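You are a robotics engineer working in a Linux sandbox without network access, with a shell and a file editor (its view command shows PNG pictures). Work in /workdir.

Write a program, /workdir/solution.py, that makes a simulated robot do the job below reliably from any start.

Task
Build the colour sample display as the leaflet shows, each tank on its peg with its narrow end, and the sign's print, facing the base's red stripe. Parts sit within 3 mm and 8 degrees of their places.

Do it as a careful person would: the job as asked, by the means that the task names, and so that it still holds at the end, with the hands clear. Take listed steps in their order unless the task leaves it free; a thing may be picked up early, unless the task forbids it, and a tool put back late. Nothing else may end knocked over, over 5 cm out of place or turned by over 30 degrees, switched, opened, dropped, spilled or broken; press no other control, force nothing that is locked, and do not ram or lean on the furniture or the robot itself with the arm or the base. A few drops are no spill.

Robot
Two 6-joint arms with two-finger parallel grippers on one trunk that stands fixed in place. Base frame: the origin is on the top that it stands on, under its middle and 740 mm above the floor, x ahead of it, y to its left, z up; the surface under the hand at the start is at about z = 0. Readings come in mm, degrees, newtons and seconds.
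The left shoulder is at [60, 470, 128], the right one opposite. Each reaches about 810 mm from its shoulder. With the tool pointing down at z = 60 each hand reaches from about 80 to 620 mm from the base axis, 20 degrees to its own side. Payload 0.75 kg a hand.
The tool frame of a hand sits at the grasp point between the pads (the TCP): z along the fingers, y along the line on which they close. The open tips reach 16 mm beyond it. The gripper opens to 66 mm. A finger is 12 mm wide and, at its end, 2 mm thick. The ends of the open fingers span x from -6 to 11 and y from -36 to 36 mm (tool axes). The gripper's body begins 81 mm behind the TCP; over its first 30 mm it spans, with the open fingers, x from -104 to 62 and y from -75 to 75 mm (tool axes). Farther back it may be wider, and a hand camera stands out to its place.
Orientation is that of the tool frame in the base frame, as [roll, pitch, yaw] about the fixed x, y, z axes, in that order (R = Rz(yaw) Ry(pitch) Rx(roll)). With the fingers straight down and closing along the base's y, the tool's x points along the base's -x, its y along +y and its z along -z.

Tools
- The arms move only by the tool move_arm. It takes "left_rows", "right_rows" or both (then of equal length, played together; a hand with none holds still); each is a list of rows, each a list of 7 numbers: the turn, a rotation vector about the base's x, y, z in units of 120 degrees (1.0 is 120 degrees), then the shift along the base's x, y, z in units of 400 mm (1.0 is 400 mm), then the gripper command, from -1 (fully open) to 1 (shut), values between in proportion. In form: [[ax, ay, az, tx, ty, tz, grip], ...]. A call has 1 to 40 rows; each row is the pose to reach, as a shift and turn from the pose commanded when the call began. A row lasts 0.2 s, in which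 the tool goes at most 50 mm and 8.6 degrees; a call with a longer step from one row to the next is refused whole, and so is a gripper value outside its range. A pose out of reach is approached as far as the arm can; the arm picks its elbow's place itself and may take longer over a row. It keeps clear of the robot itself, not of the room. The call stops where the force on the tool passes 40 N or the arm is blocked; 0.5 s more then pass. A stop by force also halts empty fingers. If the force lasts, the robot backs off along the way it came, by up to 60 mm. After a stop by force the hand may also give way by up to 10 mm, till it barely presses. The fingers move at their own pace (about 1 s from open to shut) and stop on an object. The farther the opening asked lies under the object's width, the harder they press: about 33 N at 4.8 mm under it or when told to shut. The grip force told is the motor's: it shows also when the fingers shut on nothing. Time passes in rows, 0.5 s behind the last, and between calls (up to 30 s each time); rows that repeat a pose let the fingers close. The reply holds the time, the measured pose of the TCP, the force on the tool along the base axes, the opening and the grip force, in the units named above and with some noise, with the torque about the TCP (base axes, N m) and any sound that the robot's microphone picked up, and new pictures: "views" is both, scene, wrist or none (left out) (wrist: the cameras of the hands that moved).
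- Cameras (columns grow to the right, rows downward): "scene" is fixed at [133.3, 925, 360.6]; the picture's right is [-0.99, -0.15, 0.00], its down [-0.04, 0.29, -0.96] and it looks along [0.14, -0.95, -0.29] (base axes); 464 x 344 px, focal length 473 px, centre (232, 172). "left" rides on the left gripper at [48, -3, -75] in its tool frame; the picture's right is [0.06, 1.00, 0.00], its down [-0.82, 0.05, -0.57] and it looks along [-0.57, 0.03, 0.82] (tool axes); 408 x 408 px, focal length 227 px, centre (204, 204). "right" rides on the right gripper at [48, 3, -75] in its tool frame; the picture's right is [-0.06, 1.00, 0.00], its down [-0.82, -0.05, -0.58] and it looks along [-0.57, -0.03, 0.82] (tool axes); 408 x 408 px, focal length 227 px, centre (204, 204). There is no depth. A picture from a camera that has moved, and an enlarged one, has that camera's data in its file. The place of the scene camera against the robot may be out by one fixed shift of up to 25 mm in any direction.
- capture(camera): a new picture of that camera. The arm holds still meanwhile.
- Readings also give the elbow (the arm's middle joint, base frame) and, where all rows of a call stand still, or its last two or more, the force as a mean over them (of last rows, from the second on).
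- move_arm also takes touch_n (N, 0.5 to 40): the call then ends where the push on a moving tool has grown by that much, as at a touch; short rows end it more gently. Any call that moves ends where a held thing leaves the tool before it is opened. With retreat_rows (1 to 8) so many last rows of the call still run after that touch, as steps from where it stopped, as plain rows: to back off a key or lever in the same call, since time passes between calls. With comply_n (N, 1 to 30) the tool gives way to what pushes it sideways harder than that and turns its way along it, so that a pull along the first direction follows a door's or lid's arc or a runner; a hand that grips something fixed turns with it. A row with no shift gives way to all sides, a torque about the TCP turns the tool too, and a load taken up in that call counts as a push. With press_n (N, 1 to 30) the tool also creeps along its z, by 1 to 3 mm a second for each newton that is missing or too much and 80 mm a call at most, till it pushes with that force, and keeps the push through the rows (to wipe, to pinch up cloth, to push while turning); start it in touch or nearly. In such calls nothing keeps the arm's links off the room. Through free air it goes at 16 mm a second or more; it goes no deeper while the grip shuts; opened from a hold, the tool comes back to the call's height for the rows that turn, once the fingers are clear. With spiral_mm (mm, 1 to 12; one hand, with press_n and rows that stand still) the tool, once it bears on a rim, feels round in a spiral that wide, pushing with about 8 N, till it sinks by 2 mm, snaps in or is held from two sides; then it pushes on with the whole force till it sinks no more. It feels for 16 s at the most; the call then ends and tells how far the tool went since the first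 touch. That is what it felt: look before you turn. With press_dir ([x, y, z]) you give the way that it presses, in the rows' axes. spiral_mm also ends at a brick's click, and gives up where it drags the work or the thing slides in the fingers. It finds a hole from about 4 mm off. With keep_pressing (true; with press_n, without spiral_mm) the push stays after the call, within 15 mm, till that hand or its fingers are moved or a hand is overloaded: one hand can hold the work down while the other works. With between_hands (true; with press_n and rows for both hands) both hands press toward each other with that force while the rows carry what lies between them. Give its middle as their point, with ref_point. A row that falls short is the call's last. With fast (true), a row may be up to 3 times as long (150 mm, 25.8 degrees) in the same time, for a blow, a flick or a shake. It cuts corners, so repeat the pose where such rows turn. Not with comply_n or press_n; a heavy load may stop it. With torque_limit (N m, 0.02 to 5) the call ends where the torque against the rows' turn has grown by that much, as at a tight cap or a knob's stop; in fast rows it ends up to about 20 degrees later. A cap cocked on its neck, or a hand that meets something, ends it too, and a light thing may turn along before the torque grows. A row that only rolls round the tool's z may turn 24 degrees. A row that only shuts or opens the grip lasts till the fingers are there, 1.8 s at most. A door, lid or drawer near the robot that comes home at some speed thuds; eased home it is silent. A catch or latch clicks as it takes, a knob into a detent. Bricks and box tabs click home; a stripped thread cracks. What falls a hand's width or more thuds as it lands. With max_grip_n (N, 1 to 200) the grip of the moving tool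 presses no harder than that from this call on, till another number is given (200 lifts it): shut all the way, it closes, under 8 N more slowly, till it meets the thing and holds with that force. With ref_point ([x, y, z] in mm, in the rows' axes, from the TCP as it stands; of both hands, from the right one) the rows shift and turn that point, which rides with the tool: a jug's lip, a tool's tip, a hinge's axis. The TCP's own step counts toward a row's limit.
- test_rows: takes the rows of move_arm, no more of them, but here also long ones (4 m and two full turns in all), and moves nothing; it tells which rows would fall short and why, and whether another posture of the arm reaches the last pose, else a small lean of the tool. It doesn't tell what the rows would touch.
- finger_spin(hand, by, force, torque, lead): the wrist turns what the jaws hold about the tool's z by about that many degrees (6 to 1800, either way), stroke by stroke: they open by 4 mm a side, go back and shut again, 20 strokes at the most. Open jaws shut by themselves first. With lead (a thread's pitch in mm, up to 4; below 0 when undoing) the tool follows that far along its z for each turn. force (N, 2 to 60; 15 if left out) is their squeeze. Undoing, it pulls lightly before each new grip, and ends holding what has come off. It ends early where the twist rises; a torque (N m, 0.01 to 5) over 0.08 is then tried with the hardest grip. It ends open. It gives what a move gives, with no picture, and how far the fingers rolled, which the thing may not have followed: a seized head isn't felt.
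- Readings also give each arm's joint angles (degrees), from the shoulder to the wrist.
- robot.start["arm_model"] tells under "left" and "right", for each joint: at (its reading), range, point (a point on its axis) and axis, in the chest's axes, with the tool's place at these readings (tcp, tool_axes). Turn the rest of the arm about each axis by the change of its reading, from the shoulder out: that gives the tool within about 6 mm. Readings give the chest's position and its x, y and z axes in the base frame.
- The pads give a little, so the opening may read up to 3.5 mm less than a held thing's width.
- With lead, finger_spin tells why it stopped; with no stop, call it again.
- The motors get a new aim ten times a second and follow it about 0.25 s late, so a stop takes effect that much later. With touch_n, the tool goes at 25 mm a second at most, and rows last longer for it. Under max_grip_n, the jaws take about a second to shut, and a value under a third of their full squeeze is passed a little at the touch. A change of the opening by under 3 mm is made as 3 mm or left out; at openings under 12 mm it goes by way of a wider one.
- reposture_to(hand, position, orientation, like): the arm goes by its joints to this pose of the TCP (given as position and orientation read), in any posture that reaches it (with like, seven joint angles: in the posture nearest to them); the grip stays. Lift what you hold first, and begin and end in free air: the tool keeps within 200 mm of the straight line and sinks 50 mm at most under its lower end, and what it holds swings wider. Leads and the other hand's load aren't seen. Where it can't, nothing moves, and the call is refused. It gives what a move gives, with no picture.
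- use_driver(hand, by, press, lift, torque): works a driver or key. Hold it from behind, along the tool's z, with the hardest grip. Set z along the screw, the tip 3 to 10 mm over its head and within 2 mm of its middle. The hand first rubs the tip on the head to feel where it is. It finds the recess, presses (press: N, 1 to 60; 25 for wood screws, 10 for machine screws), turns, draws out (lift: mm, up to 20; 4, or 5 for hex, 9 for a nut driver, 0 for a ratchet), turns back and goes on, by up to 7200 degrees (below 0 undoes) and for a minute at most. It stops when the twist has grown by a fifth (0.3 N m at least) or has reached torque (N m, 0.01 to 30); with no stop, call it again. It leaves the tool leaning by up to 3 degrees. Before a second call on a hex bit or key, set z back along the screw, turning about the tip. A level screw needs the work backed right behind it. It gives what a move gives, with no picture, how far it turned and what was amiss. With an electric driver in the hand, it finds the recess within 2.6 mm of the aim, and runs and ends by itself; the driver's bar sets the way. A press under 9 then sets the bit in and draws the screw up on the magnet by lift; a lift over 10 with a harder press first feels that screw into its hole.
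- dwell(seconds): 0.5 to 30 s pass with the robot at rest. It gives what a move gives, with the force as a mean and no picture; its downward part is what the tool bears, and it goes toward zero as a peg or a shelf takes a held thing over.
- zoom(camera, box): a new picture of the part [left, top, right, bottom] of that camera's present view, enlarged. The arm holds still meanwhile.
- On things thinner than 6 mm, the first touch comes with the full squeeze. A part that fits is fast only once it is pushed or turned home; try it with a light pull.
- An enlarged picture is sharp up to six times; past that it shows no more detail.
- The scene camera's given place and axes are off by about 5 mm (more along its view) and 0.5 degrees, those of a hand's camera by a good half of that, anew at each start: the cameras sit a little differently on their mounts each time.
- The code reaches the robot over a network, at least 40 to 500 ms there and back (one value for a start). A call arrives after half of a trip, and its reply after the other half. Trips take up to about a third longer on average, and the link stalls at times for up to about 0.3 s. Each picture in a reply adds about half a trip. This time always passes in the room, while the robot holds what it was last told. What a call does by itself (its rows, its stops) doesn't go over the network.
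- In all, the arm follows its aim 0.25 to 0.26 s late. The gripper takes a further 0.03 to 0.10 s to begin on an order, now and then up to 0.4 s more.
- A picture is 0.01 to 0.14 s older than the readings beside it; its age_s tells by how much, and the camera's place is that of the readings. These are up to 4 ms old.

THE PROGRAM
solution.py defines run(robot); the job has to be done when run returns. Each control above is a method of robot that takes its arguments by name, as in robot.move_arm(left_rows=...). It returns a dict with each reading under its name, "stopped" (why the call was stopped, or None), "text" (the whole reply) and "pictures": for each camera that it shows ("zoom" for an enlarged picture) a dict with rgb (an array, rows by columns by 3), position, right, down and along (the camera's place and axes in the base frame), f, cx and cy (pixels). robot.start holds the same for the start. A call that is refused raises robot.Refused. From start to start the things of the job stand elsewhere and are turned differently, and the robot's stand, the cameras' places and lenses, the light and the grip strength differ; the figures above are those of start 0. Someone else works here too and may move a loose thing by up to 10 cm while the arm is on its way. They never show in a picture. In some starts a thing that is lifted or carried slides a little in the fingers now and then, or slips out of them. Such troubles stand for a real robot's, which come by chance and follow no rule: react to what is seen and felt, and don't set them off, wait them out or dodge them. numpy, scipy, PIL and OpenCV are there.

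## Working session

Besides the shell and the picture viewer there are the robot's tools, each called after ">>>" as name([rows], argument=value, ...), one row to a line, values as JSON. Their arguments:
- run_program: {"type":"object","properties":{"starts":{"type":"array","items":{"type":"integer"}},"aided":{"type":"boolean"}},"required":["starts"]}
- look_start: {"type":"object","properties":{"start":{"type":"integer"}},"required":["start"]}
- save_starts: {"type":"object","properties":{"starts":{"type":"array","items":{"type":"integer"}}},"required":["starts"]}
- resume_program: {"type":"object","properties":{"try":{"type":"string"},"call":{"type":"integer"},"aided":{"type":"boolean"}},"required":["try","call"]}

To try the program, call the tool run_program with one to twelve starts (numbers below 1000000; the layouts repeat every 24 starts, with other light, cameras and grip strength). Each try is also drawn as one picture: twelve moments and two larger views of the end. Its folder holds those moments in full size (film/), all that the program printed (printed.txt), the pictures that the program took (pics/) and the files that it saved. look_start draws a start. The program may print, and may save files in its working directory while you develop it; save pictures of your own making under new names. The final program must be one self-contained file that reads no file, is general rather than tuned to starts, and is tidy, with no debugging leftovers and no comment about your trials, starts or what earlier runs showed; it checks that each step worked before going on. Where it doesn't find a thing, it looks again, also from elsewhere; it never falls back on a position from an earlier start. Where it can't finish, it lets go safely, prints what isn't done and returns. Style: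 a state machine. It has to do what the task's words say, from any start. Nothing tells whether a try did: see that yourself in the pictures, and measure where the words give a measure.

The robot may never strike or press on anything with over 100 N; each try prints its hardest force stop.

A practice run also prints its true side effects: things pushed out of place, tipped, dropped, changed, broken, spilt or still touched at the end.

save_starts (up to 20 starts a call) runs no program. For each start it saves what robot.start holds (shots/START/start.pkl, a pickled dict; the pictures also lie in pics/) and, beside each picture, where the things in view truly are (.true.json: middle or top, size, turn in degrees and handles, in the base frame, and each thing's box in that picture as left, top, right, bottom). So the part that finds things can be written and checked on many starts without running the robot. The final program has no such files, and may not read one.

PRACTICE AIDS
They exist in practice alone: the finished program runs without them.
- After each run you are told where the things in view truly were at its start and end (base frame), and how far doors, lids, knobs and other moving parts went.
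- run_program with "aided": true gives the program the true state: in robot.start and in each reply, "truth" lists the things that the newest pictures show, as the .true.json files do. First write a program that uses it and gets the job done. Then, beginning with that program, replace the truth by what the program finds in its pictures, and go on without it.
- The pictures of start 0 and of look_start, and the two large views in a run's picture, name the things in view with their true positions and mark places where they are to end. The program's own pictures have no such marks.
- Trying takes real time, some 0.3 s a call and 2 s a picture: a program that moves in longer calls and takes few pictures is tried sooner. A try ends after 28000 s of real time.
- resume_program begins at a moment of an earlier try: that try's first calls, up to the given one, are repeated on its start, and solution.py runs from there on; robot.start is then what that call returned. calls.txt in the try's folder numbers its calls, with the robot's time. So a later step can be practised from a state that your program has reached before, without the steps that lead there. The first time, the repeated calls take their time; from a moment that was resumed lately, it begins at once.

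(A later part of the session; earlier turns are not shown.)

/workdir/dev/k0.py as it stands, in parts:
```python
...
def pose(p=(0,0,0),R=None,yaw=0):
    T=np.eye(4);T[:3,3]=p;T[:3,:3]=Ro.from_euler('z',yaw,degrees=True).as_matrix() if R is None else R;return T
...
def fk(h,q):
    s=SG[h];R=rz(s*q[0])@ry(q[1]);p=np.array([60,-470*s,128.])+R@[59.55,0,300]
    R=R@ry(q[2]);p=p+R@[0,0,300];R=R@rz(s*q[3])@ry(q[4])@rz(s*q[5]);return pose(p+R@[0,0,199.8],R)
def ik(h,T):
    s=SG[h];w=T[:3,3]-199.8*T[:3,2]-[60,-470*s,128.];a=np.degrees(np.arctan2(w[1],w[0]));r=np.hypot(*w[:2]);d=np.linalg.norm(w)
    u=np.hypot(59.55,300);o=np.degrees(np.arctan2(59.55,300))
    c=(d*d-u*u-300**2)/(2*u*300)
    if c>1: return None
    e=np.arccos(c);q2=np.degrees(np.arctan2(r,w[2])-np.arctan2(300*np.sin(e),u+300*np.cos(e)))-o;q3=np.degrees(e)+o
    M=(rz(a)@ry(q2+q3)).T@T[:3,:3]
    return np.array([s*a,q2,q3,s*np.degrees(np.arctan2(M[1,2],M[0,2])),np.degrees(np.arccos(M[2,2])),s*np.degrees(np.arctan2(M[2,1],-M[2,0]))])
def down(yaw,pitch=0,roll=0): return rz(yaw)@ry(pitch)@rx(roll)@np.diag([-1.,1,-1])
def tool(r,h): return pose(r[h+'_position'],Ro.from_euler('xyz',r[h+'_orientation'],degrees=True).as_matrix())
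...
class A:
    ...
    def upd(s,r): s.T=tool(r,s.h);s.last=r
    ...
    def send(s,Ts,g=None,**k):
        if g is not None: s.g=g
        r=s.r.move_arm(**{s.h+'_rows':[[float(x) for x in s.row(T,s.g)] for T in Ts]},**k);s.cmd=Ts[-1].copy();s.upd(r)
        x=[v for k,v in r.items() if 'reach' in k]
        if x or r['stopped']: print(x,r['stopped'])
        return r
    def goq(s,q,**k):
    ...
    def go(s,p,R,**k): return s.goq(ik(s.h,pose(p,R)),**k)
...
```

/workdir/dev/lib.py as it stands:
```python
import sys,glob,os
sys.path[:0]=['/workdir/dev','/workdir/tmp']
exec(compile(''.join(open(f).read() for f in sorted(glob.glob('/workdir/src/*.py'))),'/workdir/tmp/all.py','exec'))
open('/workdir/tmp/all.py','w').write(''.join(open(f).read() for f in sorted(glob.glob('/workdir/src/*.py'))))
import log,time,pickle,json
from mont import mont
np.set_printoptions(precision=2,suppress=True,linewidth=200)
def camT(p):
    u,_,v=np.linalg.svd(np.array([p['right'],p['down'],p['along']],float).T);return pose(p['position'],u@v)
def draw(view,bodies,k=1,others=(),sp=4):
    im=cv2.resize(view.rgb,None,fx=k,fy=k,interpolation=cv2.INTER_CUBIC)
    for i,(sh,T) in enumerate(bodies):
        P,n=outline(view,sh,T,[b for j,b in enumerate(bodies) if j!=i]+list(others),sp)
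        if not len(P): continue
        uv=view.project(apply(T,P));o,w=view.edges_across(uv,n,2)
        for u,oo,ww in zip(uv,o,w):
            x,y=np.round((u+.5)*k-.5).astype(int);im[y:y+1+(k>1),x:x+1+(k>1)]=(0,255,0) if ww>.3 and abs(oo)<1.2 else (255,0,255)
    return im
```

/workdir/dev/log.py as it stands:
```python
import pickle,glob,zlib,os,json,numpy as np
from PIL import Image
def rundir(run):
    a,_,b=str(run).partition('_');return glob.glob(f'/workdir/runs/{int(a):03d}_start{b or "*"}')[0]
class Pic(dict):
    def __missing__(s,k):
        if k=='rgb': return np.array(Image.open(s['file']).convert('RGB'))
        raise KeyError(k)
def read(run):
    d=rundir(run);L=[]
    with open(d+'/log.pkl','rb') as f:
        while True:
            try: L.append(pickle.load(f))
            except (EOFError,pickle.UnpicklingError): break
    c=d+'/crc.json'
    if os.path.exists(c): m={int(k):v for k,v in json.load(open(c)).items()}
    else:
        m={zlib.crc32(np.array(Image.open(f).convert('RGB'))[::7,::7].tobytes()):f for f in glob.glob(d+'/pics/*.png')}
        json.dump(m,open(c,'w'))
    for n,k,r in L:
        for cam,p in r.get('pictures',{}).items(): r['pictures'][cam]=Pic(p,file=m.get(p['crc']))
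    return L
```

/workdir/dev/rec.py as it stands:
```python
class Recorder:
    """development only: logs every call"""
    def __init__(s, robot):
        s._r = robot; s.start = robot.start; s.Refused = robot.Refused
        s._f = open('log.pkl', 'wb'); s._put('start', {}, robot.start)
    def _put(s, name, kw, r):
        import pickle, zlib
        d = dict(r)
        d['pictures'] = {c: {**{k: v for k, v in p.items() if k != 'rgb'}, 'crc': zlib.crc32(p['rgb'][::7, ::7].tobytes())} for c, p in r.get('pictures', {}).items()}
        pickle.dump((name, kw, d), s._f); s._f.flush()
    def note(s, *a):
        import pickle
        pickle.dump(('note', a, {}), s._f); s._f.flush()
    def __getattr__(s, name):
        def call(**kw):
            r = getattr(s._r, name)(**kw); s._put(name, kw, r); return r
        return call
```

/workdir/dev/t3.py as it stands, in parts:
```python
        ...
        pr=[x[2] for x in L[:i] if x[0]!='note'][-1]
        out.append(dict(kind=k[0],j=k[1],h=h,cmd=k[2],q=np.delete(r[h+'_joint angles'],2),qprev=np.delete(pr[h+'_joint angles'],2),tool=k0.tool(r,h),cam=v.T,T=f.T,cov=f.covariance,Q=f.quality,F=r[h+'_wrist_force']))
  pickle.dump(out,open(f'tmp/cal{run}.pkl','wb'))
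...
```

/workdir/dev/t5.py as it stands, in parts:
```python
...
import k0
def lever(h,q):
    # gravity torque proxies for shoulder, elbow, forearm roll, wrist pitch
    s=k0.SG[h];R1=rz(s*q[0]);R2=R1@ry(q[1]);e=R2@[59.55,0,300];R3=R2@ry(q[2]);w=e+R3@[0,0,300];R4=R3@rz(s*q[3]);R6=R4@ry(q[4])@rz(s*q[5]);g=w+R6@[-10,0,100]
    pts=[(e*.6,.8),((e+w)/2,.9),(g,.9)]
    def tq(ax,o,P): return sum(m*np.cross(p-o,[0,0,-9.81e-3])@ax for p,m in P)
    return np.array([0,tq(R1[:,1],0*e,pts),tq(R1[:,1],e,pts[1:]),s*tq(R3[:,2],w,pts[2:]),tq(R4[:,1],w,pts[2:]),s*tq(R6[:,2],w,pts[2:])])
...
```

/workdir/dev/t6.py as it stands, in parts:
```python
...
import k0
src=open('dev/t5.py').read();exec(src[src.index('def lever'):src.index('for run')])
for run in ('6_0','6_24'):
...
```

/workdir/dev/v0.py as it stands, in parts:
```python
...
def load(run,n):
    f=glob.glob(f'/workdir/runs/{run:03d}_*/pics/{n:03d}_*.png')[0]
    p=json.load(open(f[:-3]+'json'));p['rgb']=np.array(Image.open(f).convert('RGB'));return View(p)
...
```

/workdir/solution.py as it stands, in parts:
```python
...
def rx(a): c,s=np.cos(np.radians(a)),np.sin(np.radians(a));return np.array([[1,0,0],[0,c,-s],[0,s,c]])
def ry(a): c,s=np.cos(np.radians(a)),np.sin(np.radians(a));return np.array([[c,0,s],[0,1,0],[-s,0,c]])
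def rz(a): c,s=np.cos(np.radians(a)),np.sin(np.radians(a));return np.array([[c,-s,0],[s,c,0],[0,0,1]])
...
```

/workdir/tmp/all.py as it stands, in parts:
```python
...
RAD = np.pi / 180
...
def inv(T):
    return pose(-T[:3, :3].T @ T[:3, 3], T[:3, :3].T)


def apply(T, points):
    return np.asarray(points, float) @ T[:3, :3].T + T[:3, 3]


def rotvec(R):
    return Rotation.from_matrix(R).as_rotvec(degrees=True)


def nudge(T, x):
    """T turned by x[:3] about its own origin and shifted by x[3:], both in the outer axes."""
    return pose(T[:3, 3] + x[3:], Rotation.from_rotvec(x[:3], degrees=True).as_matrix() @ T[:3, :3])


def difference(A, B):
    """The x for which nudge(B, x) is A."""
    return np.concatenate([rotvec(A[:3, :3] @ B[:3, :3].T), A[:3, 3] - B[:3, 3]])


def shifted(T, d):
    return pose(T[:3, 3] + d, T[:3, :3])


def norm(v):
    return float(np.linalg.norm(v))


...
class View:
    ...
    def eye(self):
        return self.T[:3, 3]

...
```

```bash
cd /workdir; cat dev/rec.py dev/k0.py - > solution.py <<'E'
np.set_printoptions(precision=2,suppress=True,linewidth=200)
FR=np.array([.31,.75,.52,.18,.16,.45])
def d6(A,B): return np.r_[Ro.from_matrix(A[:3,:3]@B[:3,:3].T).as_rotvec(degrees=True),A[:3,3]-B[:3,3]]
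def run(robot):
    robot=Recorder(robot);t=time.time();h='right'
    L=A(robot,'left');R=A(robot,'right')
    L.go([300,300,230],down(-30))
    T=pose([280,-30,120],down(90,0));q=ik(h,T);R.goq(q)
    def show(tag,prev): print(tag,d6(R.T,prev),'%.1f'%R.last['time'])
    # centre of the dead band by decaying dither
    def dither(q,amp=2.0,n=8):
        Ts=[fk(h,q+FR*amp*(1-i/n)*(-1)**i) for i in range(n+1) for _ in range(2)]
        R.send(Ts)
    for i in range(8):
        R.goq(q+np.random.uniform(-2,2,6));dither(q);show('dither',T)
    bias=np.zeros(6)
    for n in (1,5,20):
        for i in range(8):
            p=R.T;R.send([fk(h,q)]*n);show('still%d'%n,p)
    for i in range(5):
        p=R.T;R.upd(robot.dwell(seconds=1));show('dwell',p)
    for mode,n,kw in (('n1',1,{}),('n5',5,{}),('n15',15,{}),('touch',5,dict(touch_n=25))):
        for i in range(6):
            R.goq(ik(h,pose([280,-30,140],T[:3,:3])));R.goq(q);p=R.T
            R.send([pose([280,-30,120-10*(k+1)/n],T[:3,:3]) for k in range(n)],**kw);print(mode,'from',d6(p,T),'step',d6(R.T,p))
    for i in range(20):
        p=R.T;C=R.cmd.copy();C[2,3]-=1.5;R.send([C]);show('creep',p)
    print(time.time()-t)
E
```

```text
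(no output)
```

>>> run_program(starts=[0])

```text
start 0: the program ran to its end; ended at 223 s after 139 calls; force stops 0; side effects: none; picture: runs/007_start0/film.png
truly, at the start (base frame, mm): black display base middle [227.0, 12.0, 10.0], turned -170.0 degrees; stepped side panel middle [333.0, 395.0, 64.0], turned -98.0 degrees; stepped side panel middle [339.0, 440.0, 64.0], turned -98.0 degrees; pegged shelf middle [261.0, 238.0, 20.0], turned 4.0 degrees; pegged shelf middle [279.0, -164.0, 23.0], turned 9.0 degrees; red sample tank middle [427.0, -39.0, 13.0], turned -91.0 degrees; orange sample tank middle [364.0, -290.0, 13.0], turned 129.0 degrees; yellow sample tank middle [571.0, -222.0, 13.0], turned -38.0 degrees; green sample tank middle [208.0, -266.0, 13.0], turned -85.0 degrees; blue sample tank middle [123.0, -280.0, 13.0], turned 34.0 degrees; purple sample tank middle [284.0, -338.0, 13.0], turned -86.0 degrees; black sample tank middle [418.0, -428.0, 13.0], turned 107.0 degrees; white sample tank middle [457.0, -351.0, 13.0], turned -11.0 degrees; teal header sign middle [317.0, 352.0, 40.0], turned -8.0 degrees; shelf rest middle [279.0, -164.0, 8.0], turned 9.0 degrees; shelf rest middle [377.0, 231.0, 8.0], turned -19.0 degrees
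truly, at the end (base frame, mm): black display base middle [227.0, 12.0, 10.0], turned -170.0 degrees; stepped side panel middle [333.0, 395.0, 64.0], turned -98.0 degrees; stepped side panel middle [339.0, 440.0, 64.0], turned -98.0 degrees; pegged shelf middle [261.0, 238.0, 20.0], turned 4.0 degrees; pegged shelf middle [279.0, -164.0, 23.0], turned 9.0 degrees; red sample tank middle [427.0, -39.0, 13.0], turned -91.0 degrees; orange sample tank middle [364.0, -290.0, 13.0], turned 129.0 degrees; green sample tank middle [208.0, -266.0, 13.0], turned -85.0 degrees; blue sample tank middle [123.0, -280.0, 13.0], turned 34.0 degrees; purple sample tank middle [284.0, -338.0, 13.0], turned -86.0 degrees; black sample tank middle [418.0, -428.0, 13.0], turned 107.0 degrees; white sample tank middle [457.0, -351.0, 13.0], turned -11.0 degrees; teal header sign middle [317.0, 352.0, 40.0], turned -8.0 degrees; shelf rest middle [279.0, -164.0, 8.0], turned 9.0 degrees; slotted rack middle [324.0, 397.0, 9.0], turned -98.0 degrees; shelf rest middle [377.0, 231.0, 8.0], turned -19.0 degrees
0.2  0.  -0.1 -0.3 -7.8]
n1 from [-0.2  0.9  0.1 -1.1 -0.8 -3.5] step [ 0.2 -0.1  0.  -0.4 -0.6 -8.9]
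n1 from [-0.1  0.9  0.1 -1.  -0.6 -2.6] step [ 0.2 -0.1 -0.  -0.2 -0.1 -8.2]
n5 from [-0.1  0.9  0.1 -1.2 -0.7 -3. ] step [ 0.2 -0.1 -0.   0.  -0.5 -9.4]
n5 from [-0.1  0.9  0.1 -1.1 -0.7 -5.1] step [ 0.3 -0.2 -0.   0.2  0.1 -5.6]
n5 from [-0.   0.8  0.1 -0.5 -0.3 -2.2] step [ 0.2 -0.1 -0.  -0.5 -0.5 -9.1]
n5 from [-0.4  1.1  0.1 -1.7 -2.4 -7.1] step [ 0.6 -0.4  0.   0.8  1.4 -4.1]
n5 from [ 0.4  0.7  0.1  0.3  0.9 -2.1] step [ -0.5   0.2   0.   -1.7  -3.1 -10.8]
n5 from [-0.1  0.9  0.1 -0.7 -0.6 -2.2] step [ 0.4 -0.2 -0.   0.3  0.3 -7.9]
n15 from [-0.4  1.   0.1 -1.1 -1.7 -4.5] step [ 0.6 -0.3  0.   0.4  0.8 -5.9]
n15 from [ 0.1  0.8  0.1 -0.2  0.2 -1.2] step [ 0.   0.   0.  -0.6 -1.4 -9.6]
n15 from [ 0.1  0.8  0.1 -0.2  0.2 -1.9] step [ 0.   0.   0.  -0.7 -1.5 -9.7]
n15 from [-0.2  1.   0.1 -0.6 -1.2 -4.4] step [ 0.6 -0.4 -0.   0.8  1.3 -4.6]
n15 from [ 0.1  0.8  0.1  0.2  0.2 -1.6] step [ 0.2 -0.1 -0.   0.  -0.7 -8.8]
n15 from [-0.   0.9  0.1 -0.1 -0.2 -1.8] step [  0.    0.    0.   -0.5  -1.6 -11.1]
touch from [-0.2  0.9  0.1 -0.6 -1.2 -4.7] step [ 0.3 -0.1  0.   0.1 -0.2 -7.5]
touch from [-0.   0.9  0.1  0.  -0.4 -2.9] step [ 0.3 -0.2 -0.   0.  -0.1 -7.7]
touch from [-0.1  0.9  0.1 -0.5 -1.1 -4.9] step [ 0.2 -0.1 -0.   0.2  0.  -7.1]
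touch from [-0.   0.9  0.1  0.1 -0.6 -3.5] step [ 0.1 -0.1 -0.  -0.3 -0.7 -8.5]
touch from [-0.1  0.9  0.1 -0.1 -1.2 -4.3] step [ 0.3 -0.2 -0.   0.3  0.3 -6.3]
touch from [-0.   0.9  0.2  0.4 -0.3 -1.4] step [ 0.2 -0.2 -0.1 -0.1 -0.3 -7.5]
creep [-0.   0.1  0.  -0.3 -0.6 -2.8] 205.9
creep [-0.1 -0.  -0.  -0.2 -0.3 -2. ] 206.8
creep [ 0.1 -0.1 -0.   0.1  0.2 -0.2] 207.7
creep [ 0.1  0.  -0.   0.   0.4 -1.3] 208.6
creep [-0.1 -0.   0.  -0.1 -0.1 -1.4] 209.5
creep [ 0.2 -0.1 -0.   0.4  0.4 -1.9] 210.3
creep [ 0.   0.   0.   0.1  0.2 -0.4] 211.2
creep [-0.1  0.1  0.  -0.3 -0.4 -2.5] 212.1
creep [ 0.1 -0.1 -0.   0.1 -0.1 -0.8] 213.0
creep [-0.1  0.1  0.  -0.2 -0.7 -1.7] 214.0
creep [-0.2  0.1  0.   0.   0.2 -2.2] 214.9
creep [ 0.2 -0.1 -0.   0.2  0.6 -1.8] 215.8
creep [ 0.1 -0.1 -0.   0.2  0.4 -0.5] 216.7
creep [ 0.   0.   0.  -0.1  0.1 -1.9] 217.6
creep [ 0.   0.   0.  -0.1 -0.5 -1.6] 218.5
creep [ 0.   0.   0.  -0.3 -0.5 -2. ] 219.4
creep [-0.1  0.1  0.  -0.3 -0.9 -1.2] 220.3
creep [ 0.   0.   0.  -0.4  0.1 -1.7] 221.2
creep [ 0.1 -0.1 -0.   0.  -0.1 -1. ] 222.1
creep [-0.   0.1  0.   0.2 -0.2 -1.5] 222.9
318.67652320861816
```

```bash
cd /workdir; cat runs/007*/printed.txt
```

```text
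dither [-0.3  1.   0.1 -0.4 -1.6 -5.3] 10.9
dither [-0.6   1.1  -0.21 -0.5  -2.   -8.1 ] 16.1
dither [-0.5  1.1 -0.1 -0.8 -2.1 -6.8] 21.3
dither [-0.9   1.3   0.09 -0.2  -2.7  -9.1 ] 26.5
dither [-0.6   1.1   0.09 -0.7  -1.1  -7.  ] 31.7
dither [-0.8   1.1  -0.01 -0.5  -3.   -9.4 ] 36.9
dither [-0.9   1.3  -0.01 -2.9  -1.9  -9.5 ] 42.0
dither [-0.4  1.   0.1 -1.9 -0.7 -7.5] 47.4
still1 [ 0.   0.   0.   0.  -0.1  0. ] 48.3
still1 [ 0.   0.   0.  -0.1 -0.1 -0.1] 49.2
still1 [-0.   0.1 -0.   0.  -0.1  0. ] 50.1
still1 [ 0.   0.   0.   0.  -0.1 -0.1] 51.0
still1 [ 0.   0.   0.   0.  -0.1  0. ] 51.9
still1 [0. 0. 0. 0. 0. 0.] 52.8
still1 [ 0.   0.   0.   0.  -0.1  0.2] 53.6
still1 [ 0.   0.   0.   0.  -0.1 -0.1] 54.5
still5 [ 0.   0.   0.  -0.1 -0.1  0. ] 56.3
still5 [-0.1 -0.  -0.   0.  -0.1  0. ] 58.0
still5 [0. 0. 0. 0. 0. 0.] 59.6
still5 [ 0.   0.   0.   0.  -0.1  0. ] 61.3
still5 [ 0.   0.   0.   0.  -0.1  0. ] 63.0
still5 [0. 0. 0. 0. 0. 0.] 64.7
still5 [0. 0. 0. 0. 0. 0.] 66.4
still5 [0. 0. 0. 0. 0. 0.] 68.1
still20 [ 0.   0.   0.   0.  -0.2  0.1] 72.8
still20 [0.  0.  0.  0.  0.  0.1] 77.5
still20 [ 0.   0.   0.   0.1 -0.1  0.1] 82.2
still20 [0.1 0.  0.  0.  0.  0. ] 86.9
still20 [ 0.   0.   0.   0.  -0.1  0.1] 91.6
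still20 [0.  0.  0.  0.  0.  0.1] 96.3
still20 [ 0.   0.   0.   0.1 -0.1 -0.1] 101.0
still20 [0.  0.  0.  0.  0.  0.1] 105.7
dwell [ 0.  -0.1  0.   0.1  0.   0. ] 107.3
dwell [0. 0. 0. 0. 0. 0.] 109.0
dwell [0. 0. 0. 0. 0. 0.] 110.7
dwell [0.  0.  0.  0.  0.  0.1] 112.4
dwell [0. 0. 0. 0. 0. 0.] 114.0
n1 from [-0.5  1.1  0.1 -2.1 -2.7 -7.4] step [ 0.4 -0.2  0.   0.2  0.  -6.9]
n1 from [ 0.3  0.7  0.1 -0.3  0.7 -1.9] step [ 0.1 -0.1 -0.   0.1  0.3 -8.8]
n1 from [-0.2  1.   0.1 -0.9 -0.6 -6.3] step [ 0.2 -0.2  0.  -0.2 -0.5 -8.1]
n1 from [-0.2  1.   0.1 -1.  -0.4 -5.1] step [ 0.2 -0.2  0.  -0.1 -0.3 -7.8]
n1 from [-0.2  0.9  0.1 -1.1 -0.8 -3.5] step [ 0.2 -0.1  0.  -0.4 -0.6 -8.9]
n1 from [-0.1  0.9  0.1 -1.  -0.6 -2.6] step [ 0.2 -0.1 -0.  -0.2 -0.1 -8.2]
n5 from [-0.1  0.9  0.1 -1.2 -0.7 -3. ] step [ 0.2 -0.1 -0.   0.  -0.5 -9.4]
n5 from [-0.1  0.9  0.1 -1.1 -0.7 -5.1] step [ 0.3 -0.2 -0.   0.2  0.1 -5.6]
n5 from [-0.   0.8  0.1 -0.5 -0.3 -2.2] step [ 0.2 -0.1 -0.  -0.5 -0.5 -9.1]
n5 from [-0.4  1.1  0.1 -1.7 -2.4 -7.1] step [ 0.6 -0.4  0.   0.8  1.4 -4.1]
n5 from [ 0.4  0.7  0.1  0.3  0.9 -2.1] step [ -0.5   0.2   0.   -1.7  -3.1 -10.8]
n5 from [-0.1  0.9  0.1 -0.7 -0.6 -2.2] step [ 0.4 -0.2 -0.   0.3  0.3 -7.9]
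n15 from [-0.4  1.   0.1 -1.1 -1.7 -4.5] step [ 0.6 -0.3  0.   0.4  0.8 -5.9]
n15 from [ 0.1  0.8  0.1 -0.2  0.2 -1.2] step [ 0.   0.   0.  -0.6 -1.4 -9.6]
n15 from [ 0.1  0.8  0.1 -0.2  0.2 -1.9] step [ 0.   0.   0.  -0.7 -1.5 -9.7]
n15 from [-0.2  1.   0.1 -0.6 -1.2 -4.4] step [ 0.6 -0.4 -0.   0.8  1.3 -4.6]
n15 from [ 0.1  0.8  0.1  0.2  0.2 -1.6] step [ 0.2 -0.1 -0.   0.  -0.7 -8.8]
n15 from [-0.   0.9  0.1 -0.1 -0.2 -1.8] step [  0.    0.    0.   -0.5  -1.6 -11.1]
touch from [-0.2  0.9  0.1 -0.6 -1.2 -4.7] step [ 0.3 -0.1  0.   0.1 -0.2 -7.5]
touch from [-0.   0.9  0.1  0.  -0.4 -2.9] step [ 0.3 -0.2 -0.   0.  -0.1 -7.7]
touch from [-0.1  0.9  0.1 -0.5 -1.1 -4.9] step [ 0.2 -0.1 -0.   0.2  0.  -7.1]
touch from [-0.   0.9  0.1  0.1 -0.6 -3.5] step [ 0.1 -0.1 -0.  -0.3 -0.7 -8.5]
touch from [-0.1  0.9  0.1 -0.1 -1.2 -4.3] step [ 0.3 -0.2 -0.   0.3  0.3 -6.3]
touch from [-0.   0.9  0.2  0.4 -0.3 -1.4] step [ 0.2 -0.2 -0.1 -0.1 -0.3 -7.5]
creep [-0.   0.1  0.  -0.3 -0.6 -2.8] 205.9
creep [-0.1 -0.  -0.  -0.2 -0.3 -2. ] 206.8
creep [ 0.1 -0.1 -0.   0.1  0.2 -0.2] 207.7
creep [ 0.1  0.  -0.   0.   0.4 -1.3] 208.6
creep [-0.1 -0.   0.  -0.1 -0.1 -1.4] 209.5
creep [ 0.2 -0.1 -0.   0.4  0.4 -1.9] 210.3
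creep [ 0.   0.   0.   0.1  0.2 -0.4] 211.2
creep [-0.1  0.1  0.  -0.3 -0.4 -2.5] 212.1
creep [ 0.1 -0.1 -0.   0.1 -0.1 -0.8] 213.0
creep [-0.1  0.1  0.  -0.2 -0.7 -1.7] 214.0
creep [-0.2  0.1  0.   0.   0.2 -2.2] 214.9
creep [ 0.2 -0.1 -0.   0.2  0.6 -1.8] 215.8
creep [ 0.1 -0.1 -0.   0.2  0.4 -0.5] 216.7
creep [ 0.   0.   0.  -0.1  0.1 -1.9] 217.6
creep [ 0.   0.   0.  -0.1 -0.5 -1.6] 218.5
creep [ 0.   0.   0.  -0.3 -0.5 -2. ] 219.4
creep [-0.1  0.1  0.  -0.3 -0.9 -1.2] 220.3
creep [ 0.   0.   0.  -0.4  0.1 -1.7] 221.2
creep [ 0.1 -0.1 -0.   0.  -0.1 -1. ] 222.1
creep [-0.   0.1  0.   0.2 -0.2 -1.5] 222.9
318.67652320861816
```

```bash
cd /workdir; cat > dev/t7.py <<'E'
from lib import *
import k0
src=open('dev/t5.py').read();exec(src[src.index('def lever'):src.index('for run')])
def jac(h,q):
    T=k0.fk(h,q);return np.array([difference(k0.fk(h,q+1e-4*np.eye(6)[j]),T)/1e-4 for j in range(6)]).T
L=log.read('6_0');h='right';x=np.array([-0.51,-0.96,0.02,-0.11,-0.46,5.63]);E=[];TA=[];LV=[]
for i,(n,k,r) in enumerate(L):
    if n=='note' and (k[0]=='step' or k[1]==h):
        r=L[i+1][2];C=k0.fk(h,k[2]);C=pose(C[:3,3]+x[3:6],C[:3,:3]@Rotation.from_rotvec(x[:3],degrees=True).as_matrix())
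        q=k0.ik(h,k0.tool(r,h));J=jac(h,q);tau=J[:3].T@r[h+'_torque']+J[3:].T@r[h+'_wrist_force']/RAD/1000
        E.append(q-k0.ik(h,C));TA.append(tau);LV.append(lever(h,q))
E,TA,LV=map(np.array,(E,TA,LV))
for j in range(6):
    A=np.c_[E[:,j],LV[:,j],np.ones(len(E))];c=np.linalg.lstsq(A,TA[:,j],rcond=None)[0];print(j,'tau=',c,'res',np.std(TA[:,j]-A@c).round(3),'std',TA[:,j].std().round(3),'=> deg',(np.std(TA[:,j]-A@c)/c[0]).round(2))
O=pickle.load(open('tmp/cal6_0.pkl','rb'));S=[o for o in O if o['kind']=='pose' and o['h']=='left']
for o in S[:12]:
    print('fk->tool',difference(inv(k0.fk('left',o['q']))@o['tool'],np.eye(4)),'fk->cam',(inv(k0.fk('left',o['q']))@o['cam'])[:3,3],'tool->cam',(inv(o['tool'])@o['cam'])[:3,3],rotvec((inv(o['tool'])@o['cam'])[:3,:3]),'up',o['tool'][2,:3])
E
python3 dev/t7.py
```

```text
0 tau= [ 0.93  0.   -0.01] res 0.389 std 0.437 => deg 0.42
1 tau= [-0.04  0.47 -3.18] res 0.622 std 0.693 => deg -16.66
2 tau= [ 3.06 -3.65 13.33] res 1.267 std 1.912 => deg 0.41
3 tau= [ 0.19  0.16 -0.  ] res 0.148 std 0.157 => deg 0.77
4 tau= [-0.75 -4.59  0.1 ] res 1.225 std 1.317 => deg -1.64
5 tau= [ 0.15 -0.34 -0.01] res 0.051 std 0.071 => deg 0.34
fk->tool [-0.03  0.02  0.04  0.31  0.29 -0.05] fk->cam [ 47.93  -2.67 -74.03] tool->cam [ 47.65  -2.95 -73.97] [-27.97 -26.5   83.54] up [ 0.24 -0.2  -0.95]
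fk->tool [-0.02 -0.12 -0.04 -0.02 -0.22 -0.05] fk->cam [ 48.15  -3.22 -73.94] tool->cam [ 48.02  -2.94 -74.  ] [-27.93 -26.49  83.59] up [ 0.05  0.11 -0.99]
fk->tool [-0.1  -0.11 -0.01 -0.21  0.33 -0.07] fk->cam [ 46.44  -2.76 -74.16] tool->cam [ 46.51  -2.96 -74.19] [-28.15 -26.45  83.57] up [ 0.22  0.06 -0.97]
fk->tool [-0.06 -0.04 -0.08 -0.15  0.11 -0.23] fk->cam [ 47.18  -3.52 -74.08] tool->cam [ 47.29  -3.48 -73.89] [-28.08 -26.57  83.55] up [ 0.34 -0.01 -0.94]
fk->tool [-0.02 -0.14 -0.01 -0.24  0.01  0.15] fk->cam [ 47.53  -3.31 -73.51] tool->cam [ 47.59  -3.29 -73.78] [-27.91 -26.49  83.62] up [ 0.32  0.09 -0.94]
fk->tool [ 0.03  0.02 -0.01  0.03 -0.3  -0.31] fk->cam [ 46.7   -3.36 -74.22] tool->cam [ 46.69  -3.09 -73.89] [-28.23 -26.4   83.61] up [ 0.15  0.11 -0.98]
fk->tool [-0.09 -0.1  -0.02  0.26  0.08 -0.13] fk->cam [ 47.76  -3.19 -73.79] tool->cam [ 47.38  -3.14 -73.74] [-28.01 -26.55  83.62] up [ 0.31 -0.15 -0.94]
fk->tool [ 0.05 -0.13 -0.01 -0.3  -0.17  0.05] fk->cam [ 46.81  -2.48 -73.92] tool->cam [ 46.95  -2.36 -74.08] [-28.08 -26.28  83.59] up [ 0.27  0.1  -0.96]
fk->tool [-0.03 -0.05 -0.07  0.11 -0.   -0.25] fk->cam [ 47.18  -3.75 -74.05] tool->cam [ 47.01  -3.66 -73.85] [-28.12 -26.54  83.58] up [ 0.09  0.   -1.  ]
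fk->tool [ 0.06 -0.03 -0.08 -0.03  0.07 -0.71] fk->cam [ 47.56  -3.49 -74.45] tool->cam [ 47.56  -3.57 -73.76] [-28.08 -26.56  83.59] up [ 0.1   0.06 -0.99]
fk->tool [ 0.04 -0.05 -0.03  0.05 -0.36 -0.27] fk->cam [ 47.19  -3.99 -74.15] tool->cam [ 47.08  -3.66 -73.92] [-28.15 -26.59  83.63] up [ 0.29 -0.   -0.96]
fk->tool [ 0.03 -0.07  0.03 -0.26 -0.19  0.  ] fk->cam [ 47.52  -2.4  -74.03] tool->cam [ 47.69  -2.27 -74.08] [-28.13 -26.35  83.67] up [-0.49 -0.09 -0.87]
```

```bash
cd /workdir; cat > src/d_arm.py <<'E'


# ----------------------------------------------------------------------------------------------
# The arms: kinematics, calibration, and moving soft joints precisely
# ----------------------------------------------------------------------------------------------
UPPER_ARM, FOREARM, HAND = np.array([59.55, 0, 300]), 300.0, 199.8
LOW, HIGH = np.array([-170, -70, 21, -110, 12, -171]), np.array([170, 66, 168, 110, 122, 171])
SAG = np.array([0, 0.16, 0.10, 0.6, 0.2, 0.1])
FRICTION = np.array([0.31, 0.76, 0.5, 0.18, 0.16, 0.45])
MAX_OPENING = 66.0
ROW_SHIFT, ROW_TURN, MAX_ROWS = 38.0, 8.0, 40


def upright(yaw, lean=0.0, roll=0.0):
    """Tool axes with the fingers down and the camera looking towards yaw; lean tips the fingers that way."""
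    return rz(yaw) @ ry(-lean) @ rx(roll) @ np.diag([-1.0, 1, -1])


def camera_pose(picture):
    u, _, vt = np.linalg.svd(np.array([picture['right'], picture['down'], picture['along']], float).T)
    return pose(picture['position'], u @ vt)


def line(A, B, step=12.0):
    """Poses from A (left out) to B along a straight line."""
    x = difference(B, A)
    count = int(max(norm(x[3:]) / step, norm(x[:3]) / 5)) + 1
    return [nudge(A, x * (k + 1) / count) for k in range(count)]


class Arm:
    """One arm. Joint vectors q are as the motors read them; poses are true ones, after calibration."""

    def __init__(self, robot, name):
        self.robot, self.name = robot, name
        self.side = 1 if name == 'right' else -1
        self.shoulder = np.array(robot.start['arm_model'][name]['point'][1]) + robot.start['chest position']
        self.errors = np.zeros(16)
        self.read(robot.start)
        self.nominal_mount = inv(self.forward(self.q)) @ camera_pose(robot.start['pictures'][name])
        self.aim = self.q - SAG * self.loads(self.q)
        self.aim_is_known = False
        self.grip = -1.0

    def forward(self, q):
        R = rz(self.side * q[0]) @ ry(q[1])
        p = self.shoulder + R @ UPPER_ARM
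        R = R @ ry(q[2])
        p = p + R[:, 2] * FOREARM
        R = R @ rz(self.side * q[3]) @ ry(q[4]) @ rz(self.side * q[5])
        return pose(p + R[:, 2] * HAND, R)

    def inverse(self, T):
        wrist = T[:3, 3] - HAND * T[:3, 2] - self.shoulder
        upper, bend = norm(UPPER_ARM), np.arctan2(UPPER_ARM[0], UPPER_ARM[2])
        elbow = np.arccos(np.clip((wrist @ wrist - upper ** 2 - FOREARM ** 2) / (2 * upper * FOREARM), -1, 1))
        waist = np.arctan2(wrist[1], wrist[0])
        lift = (np.arctan2(np.hypot(*wrist[:2]), wrist[2])
                - np.arctan2(FOREARM * np.sin(elbow), upper + FOREARM * np.cos(elbow)))
        M = (rz(waist / RAD) @ ry((lift + elbow) / RAD)).T @ T[:3, :3]
        return np.degrees([self.side * waist, lift - bend, elbow + bend, self.side * np.arctan2(M[1, 2], M[0, 2]),
                           np.arccos(np.clip(M[2, 2], -1, 1)), self.side * np.arctan2(M[2, 1], -M[2, 0])])

    def loads(self, q):
        """Roughly the torque of the arm's own weight on each joint, in N m."""
        upper, fore = ry(q[1]), ry(q[1] + q[2])
        rolled = fore @ rz(self.side * q[3])
        hand = rolled @ ry(q[4]) @ rz(self.side * q[5])
        elbow, wrist, grip = upper @ UPPER_ARM, fore[:, 2] * FOREARM, hand @ [-10, 0, 100]
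        twist = 0.9 * np.array([-grip[1], grip[0], 0])
        about_elbow = 1.35 * wrist[0] + twist[1]
        return 9.81e-3 * np.array([0, 2.28 * elbow[0] + about_elbow, about_elbow, self.side * twist @ fore[:, 2],
                                   twist @ rolled[:, 1], self.side * twist @ hand[:, 2]])

    def joint_errors(self, q, errors):
        return errors[6:12] + np.r_[0, errors[12:], 0] * (self.loads(q) - [0, 8, 4, 0, 0, 0])

    def tool_at(self, q, errors=None):
        return self.forward(q + self.joint_errors(q, self.errors if errors is None else errors))

    def camera_at(self, q, errors=None):
        errors = self.errors if errors is None else errors
        return self.tool_at(q, errors) @ nudge(self.nominal_mount, errors[:6])

    def joints_for(self, T):
        q = self.inverse(T)
        return q - self.joint_errors(q, self.errors)

    def room(self, T):
        """How many degrees the tightest joint has to spare at this pose; negative if out of reach."""
        q = self.joints_for(T)
        return min((q - LOW).min(), (HIGH - q).min())

    @property
    def tool(self):
        return self.tool_at(self.q)

    @property
    def mount(self):
        return nudge(self.nominal_mount, self.errors[:6])

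    def read(self, reply):
        R = Rotation.from_euler('xyz', reply[self.name + '_orientation'], degrees=True).as_matrix()
        self.q = self.inverse(pose(reply[self.name + '_position'], R))
        self.opening = reply[self.name + '_opening']
        self.grip_force = reply[self.name + '_grip_force']
        self.reply = reply

    def send(self, aims, **options):
        """One call through these joint aims. True if it ran to its end."""
        start, rows = self.forward(self.aim), []
        for aim in aims:
            x = difference(self.forward(aim), start)
            rows.append([*map(float, x[:3] / 120), *map(float, x[3:] / 400), float(self.grip)])
        reply = self.robot.move_arm(**{self.name + '_rows': rows}, **options)
        self.aim = aims[-1]
        self.read(reply)
        complete = not reply['stopped'] and not any('out of reach' in key for key in reply)
        if not complete:
            self.aim, self.aim_is_known = self.q - SAG * self.loads(self.q), False
        return complete

    def aims_through(self, targets, speed):
        """Row by row aims that make the joints pass the targets in spite of sag and friction."""
        aims, q = [self.aim], self.q
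        for target in targets:
            aims.append(target - SAG * self.loads(target) + FRICTION * np.clip((target - q) / 0.12, -1, 1))
            q = target
        aims = np.array(aims)
        fine = np.vstack([np.linspace(a, b, int(abs(b - a).max() / 6) + 1, endpoint=False)
                          for a, b in zip(aims, aims[1:])] + [aims[-1:]])
        poses = [self.forward(aim) for aim in fine]
        steps = np.array([difference(B, A) for A, B in zip(poses, poses[1:])])
        cost = np.maximum(np.linalg.norm(steps[:, :3], axis=1) / ROW_TURN,
                          np.linalg.norm(steps[:, 3:], axis=1) / (ROW_SHIFT * speed))
        run = np.r_[0, np.cumsum(cost + 1e-6)]
        count = int(run[-1] + 0.8) + 1
        ends = np.cumsum(np.r_[np.ones(count - 1), 0.35] if count > 1 else [1.0])
        return list(np.array([np.interp(ends / ends[-1] * run[-1], run, joint) for joint in fine.T]).T)

    def follow(self, targets, speed=1.0, touching=False, **options):
        """Moves through joint targets. In free air, where the joints came to rest corrects the idea of the aim."""
        before = targets[-2] if len(targets) > 1 else self.q
        aims = self.aims_through(targets, speed)
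        for first in range(0, len(aims), MAX_ROWS):
            if not self.send(aims[first:first + MAX_ROWS], **options):
                return False
        if not touching:
            rest = self.q - SAG * self.loads(self.q)
            moved = np.clip((self.q - before) / 0.2, -1, 1) if len(targets) == 1 else np.sign(targets[-1] - before)
            sliding = abs(moved) > 0.99
            expected = np.where(sliding, rest + FRICTION * moved, np.clip(self.aim, rest - FRICTION, rest + FRICTION))
            self.aim = self.aim + np.where(sliding & self.aim_is_known, 0.5, 1.0) * (expected - self.aim)
            self.aim_is_known = True
        return True

    def go(self, T, **options):
        """Moves the tool along a straight line."""
        return self.follow([self.joints_for(P) for P in line(self.tool, T)], **options)

    def settle(self, T, within=0.6, turn=0.4, tries=6, height=1.0):
        """Goes to T and corrects by the readings till the tool is there."""
        for _ in range(tries):
            error = difference(T, self.tool)
            if norm(error[3:5]) < within and abs(error[5]) < height and norm(error[:3]) < turn:
                return True
            if not self.go(T, speed=0.6):
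                break
        return False

    def set_opening(self, opening, **options):
        self.grip = float(np.clip(1 - 2 * opening / MAX_OPENING, -1, 1))
        return self.send([self.aim], **options)
E
cat > dev/build.py <<'E'
import sys,glob
src=''.join(open(f).read() for f in sorted(glob.glob('/workdir/src/*.py')))
if len(sys.argv)>1:
    src+='\n\n'+open('/workdir/dev/rec.py').read()+'\n\n'+open(sys.argv[1]).read()
open('/workdir/solution.py','w').write(src)
E
cat > dev/x1.py <<'E'
import time
np.set_printoptions(precision=2,suppress=True,linewidth=200)
def zoomat(robot,a,P,half):
    C=a.camera_at(a.q);l=apply(inv(C),P);u,v=l[:2]/l[2]*226.7+204
    u=int(np.clip(u,half,408-half));v=int(np.clip(v,half,408-half))
    robot.note('zoom',a.name,C,a.tool,L.tool,R.tool)
    return robot.zoom(camera=a.name,box=[u-half,v-half,u+half,v+half])
def jgo(a,T,**k):
    print(a.name,T[:3,3],'room',a.room(T));a.follow([a.joints_for(T)],**k);print('   err',difference(a.tool,T))
def run(robot):
    global L,R
    robot=Recorder(robot);t=time.time()
    L,R=Arm(robot,'left'),Arm(robot,'right')
    L.errors=np.r_[0.08,-0.05,0.02,-1.69,2.03,2.09,0.7,1.05-.04*8,1.36-.43*4,-2.51,0.05,-1.08,-.04,-.43,-.12,.5]
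    R.errors=np.r_[0.24,-0.19,0.05,1.27,-2.2,-0.97,-0.68,0.01-.08,0.41-.32,1.08,0.5,0.13,-.01,-.08,-.07,.02]
    print(L.nominal_mount,R.nominal_mount)
    jgo(L,pose([330,330,230],upright(-20)))
    # base slots
    jgo(R,pose([215,-70,150],upright(100,0)))
    B=pose((227,12,20),rz(-170))
    for P in ([114,7,0],[-114,7,0],[120,-75,0],[-120,-75,0],[125,80,0],[-125,80,0]): zoomat(robot,R,apply(B,P),50)
    jgo(R,pose([300,0,110],upright(10,-15)))
    for P in ([-114,-25,0],[-114,40,0]): zoomat(robot,R,apply(B,P),60)
    # fingers, own view
    jgo(R,pose([330,-420,230],upright(-30,-15)))
    for o in (66,50,35,20,6,0):
        R.set_opening(o);R.send([R.aim]*2,views='wrist');print('opening',o,R.opening,R.grip_force)
        robot.note('fingers',R.opening,R.mount);robot.zoom(camera='right',box=[104,110,304,310])
    R.set_opening(66)
    # fingers and gripper from the side
    jgo(R,pose([300,-230,170],upright(90,45)))
    for yaw in (-90,0):
        jgo(L,pose([300,60,150],upright(yaw)));L.set_opening(40)
        zoomat(robot,R,apply(L.tool,[0,0,-20]),55);zoomat(robot,R,apply(L.tool,[0,0,-90]),110)
    # panel
    P=pose((339,440,18),rz(-97.6))
    G=P@pose((0,8,62),upright(-90))
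    jgo(L,shifted(G,[0,0,100]));L.set_opening(30)
    L.settle(shifted(G,[0,0,55]));zoomat(robot,L,apply(P,[0,-20,50]),100);robot.capture(camera='left')
    print(L.settle(G),difference(L.tool,G));L.set_opening(0,views='wrist');print(L.reply['text'])
    L.go(shifted(G,[0,0,150]),views='wrist')
    jgo(L,pose([300,30,220],upright(0)))
    for P in ([0,0,20],[-40,0,60],[40,0,60],[-50,0,-20],[30,0,20]): zoomat(robot,R,apply(L.tool,P),90 if P[0]==0 else 45)
    jgo(L,pose([300,30,220],upright(-60)))
    zoomat(robot,R,apply(L.tool,[0,0,60]),50)
    jgo(L,shifted(G,[0,0,150]))
    print(L.settle(shifted(G,[0,0,17])));L.go(shifted(G,[0,0,-4]),speed=.2,touching=True);print(difference(L.tool,G));L.set_opening(30)
    L.go(shifted(G,[0,0,120]),views='wrist')
    # tank
    P=pose((284,-338,0),rz(-86));G=P@pose((0,6,22),upright(90))
    jgo(R,shifted(G,[0,0,100]));R.settle(shifted(G,[0,0,40]));zoomat(robot,R,P[:3,3]+[0,0,13],60)
    print(R.settle(G),difference(R.tool,G));R.set_opening(0,views='wrist');print(R.opening,R.grip_force,difference(R.tool,G));zoomat(robot,R,P[:3,3]+[0,0,13],90)
    R.go(shifted(G,[0,0,100]));zoomat(robot,R,R.tool[:3,3],90)
    jgo(L,pose([300,200,200],upright(-90,45)))
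    jgo(R,pose([300,-20,230],upright(90,70)))
    zoomat(robot,L,R.tool[:3,3],34);robot.capture(camera='left')
    jgo(R,pose([300,-20,230],upright(90,90)))
    zoomat(robot,L,R.tool[:3,3],34)
    jgo(R,pose([330,-20,230],upright(70,60)))
    zoomat(robot,L,R.tool[:3,3],34)
    jgo(R,shifted(G,[0,0,100]));R.go(G,speed=.5);R.set_opening(60);R.go(shifted(G,[0,0,100]))
    print(time.time()-t)
E
python3 dev/build.py dev/x1.py; python3 -c "
import sys;sys.path.insert(0,'dev')
from lib import *
class Rb: start=pickle.load(open('shots/0/start.pkl','rb'))
L,R=Arm(Rb,'left'),Arm(Rb,'right')
print(L.q,R.q,L.loads(L.q))
for a,T in ((R,pose([215,-70,150],upright(100,0))),(R,pose([300,0,110],upright(10,-15))),(R,pose([330,-420,230],upright(-30,-15))),(R,pose([300,-230,170],upright(90,45))),(L,pose([300,60,150],upright(-90))),(L,pose((339,440,18),rz(-97.6))@pose((0,8,62),upright(-90))),(L,pose((339,440,18),rz(-97.6))@pose((0,8,62),upright(90))),(L,pose([300,30,220],upright(0))),(L,pose([300,200,200],upright(-90,45))),(R,pose([300,-20,230],upright(90,70))),(R,pose([300,-20,230],upright(90,90))),(R,pose([330,-20,230],upright(70,60)))): print(a.joints_for(T),a.room(T))
"
```

```text
[ 63.96  39.36  33.34   0.   108.63  63.56] [ 28.83 -11.45  97.8    0.08  94.64  28.73] [ 0.    9.1   3.81  0.08  0.02 -0.  ]
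[ 68.84  14.71  85.49   0.    79.8  -31.16] 42.203303752264304
[ 58.74  47.29  39.77  11.5  102.71  50.32] 18.707414204357462
[  4.41  -8.27 100.24   8.55 100.37  35.04] 21.625618691871466
[ 22.39 -13.96 127.98  50.64  57.73 -92.84] 40.021978555791435
[ 59.66  23.96  71.4   -0.    84.63 -30.34] 37.36675637376477
[  6.16  -5.57 126.12  -0.    59.45 178.56] -7.560190424649278
[  6.16  -5.57 126.12  -0.    59.45  -1.44] 41.88037045058854
[ 61.39  31.88  44.9   -0.   103.22  61.39] 18.780019965431677
[ 28.2  -13.72 121.61  47.54  57.64 -83.16] 45.64023503306982
[  47.56    4.4   110.04   87.79   39.39 -104.51] 22.21038616136873
[  46.22    9.73  117.99  122.55   55.17 -138.18] -12.548720447867169
[ 53.76   2.38 106.13  49.06  18.7  -55.8 ] 6.699710642828325
```

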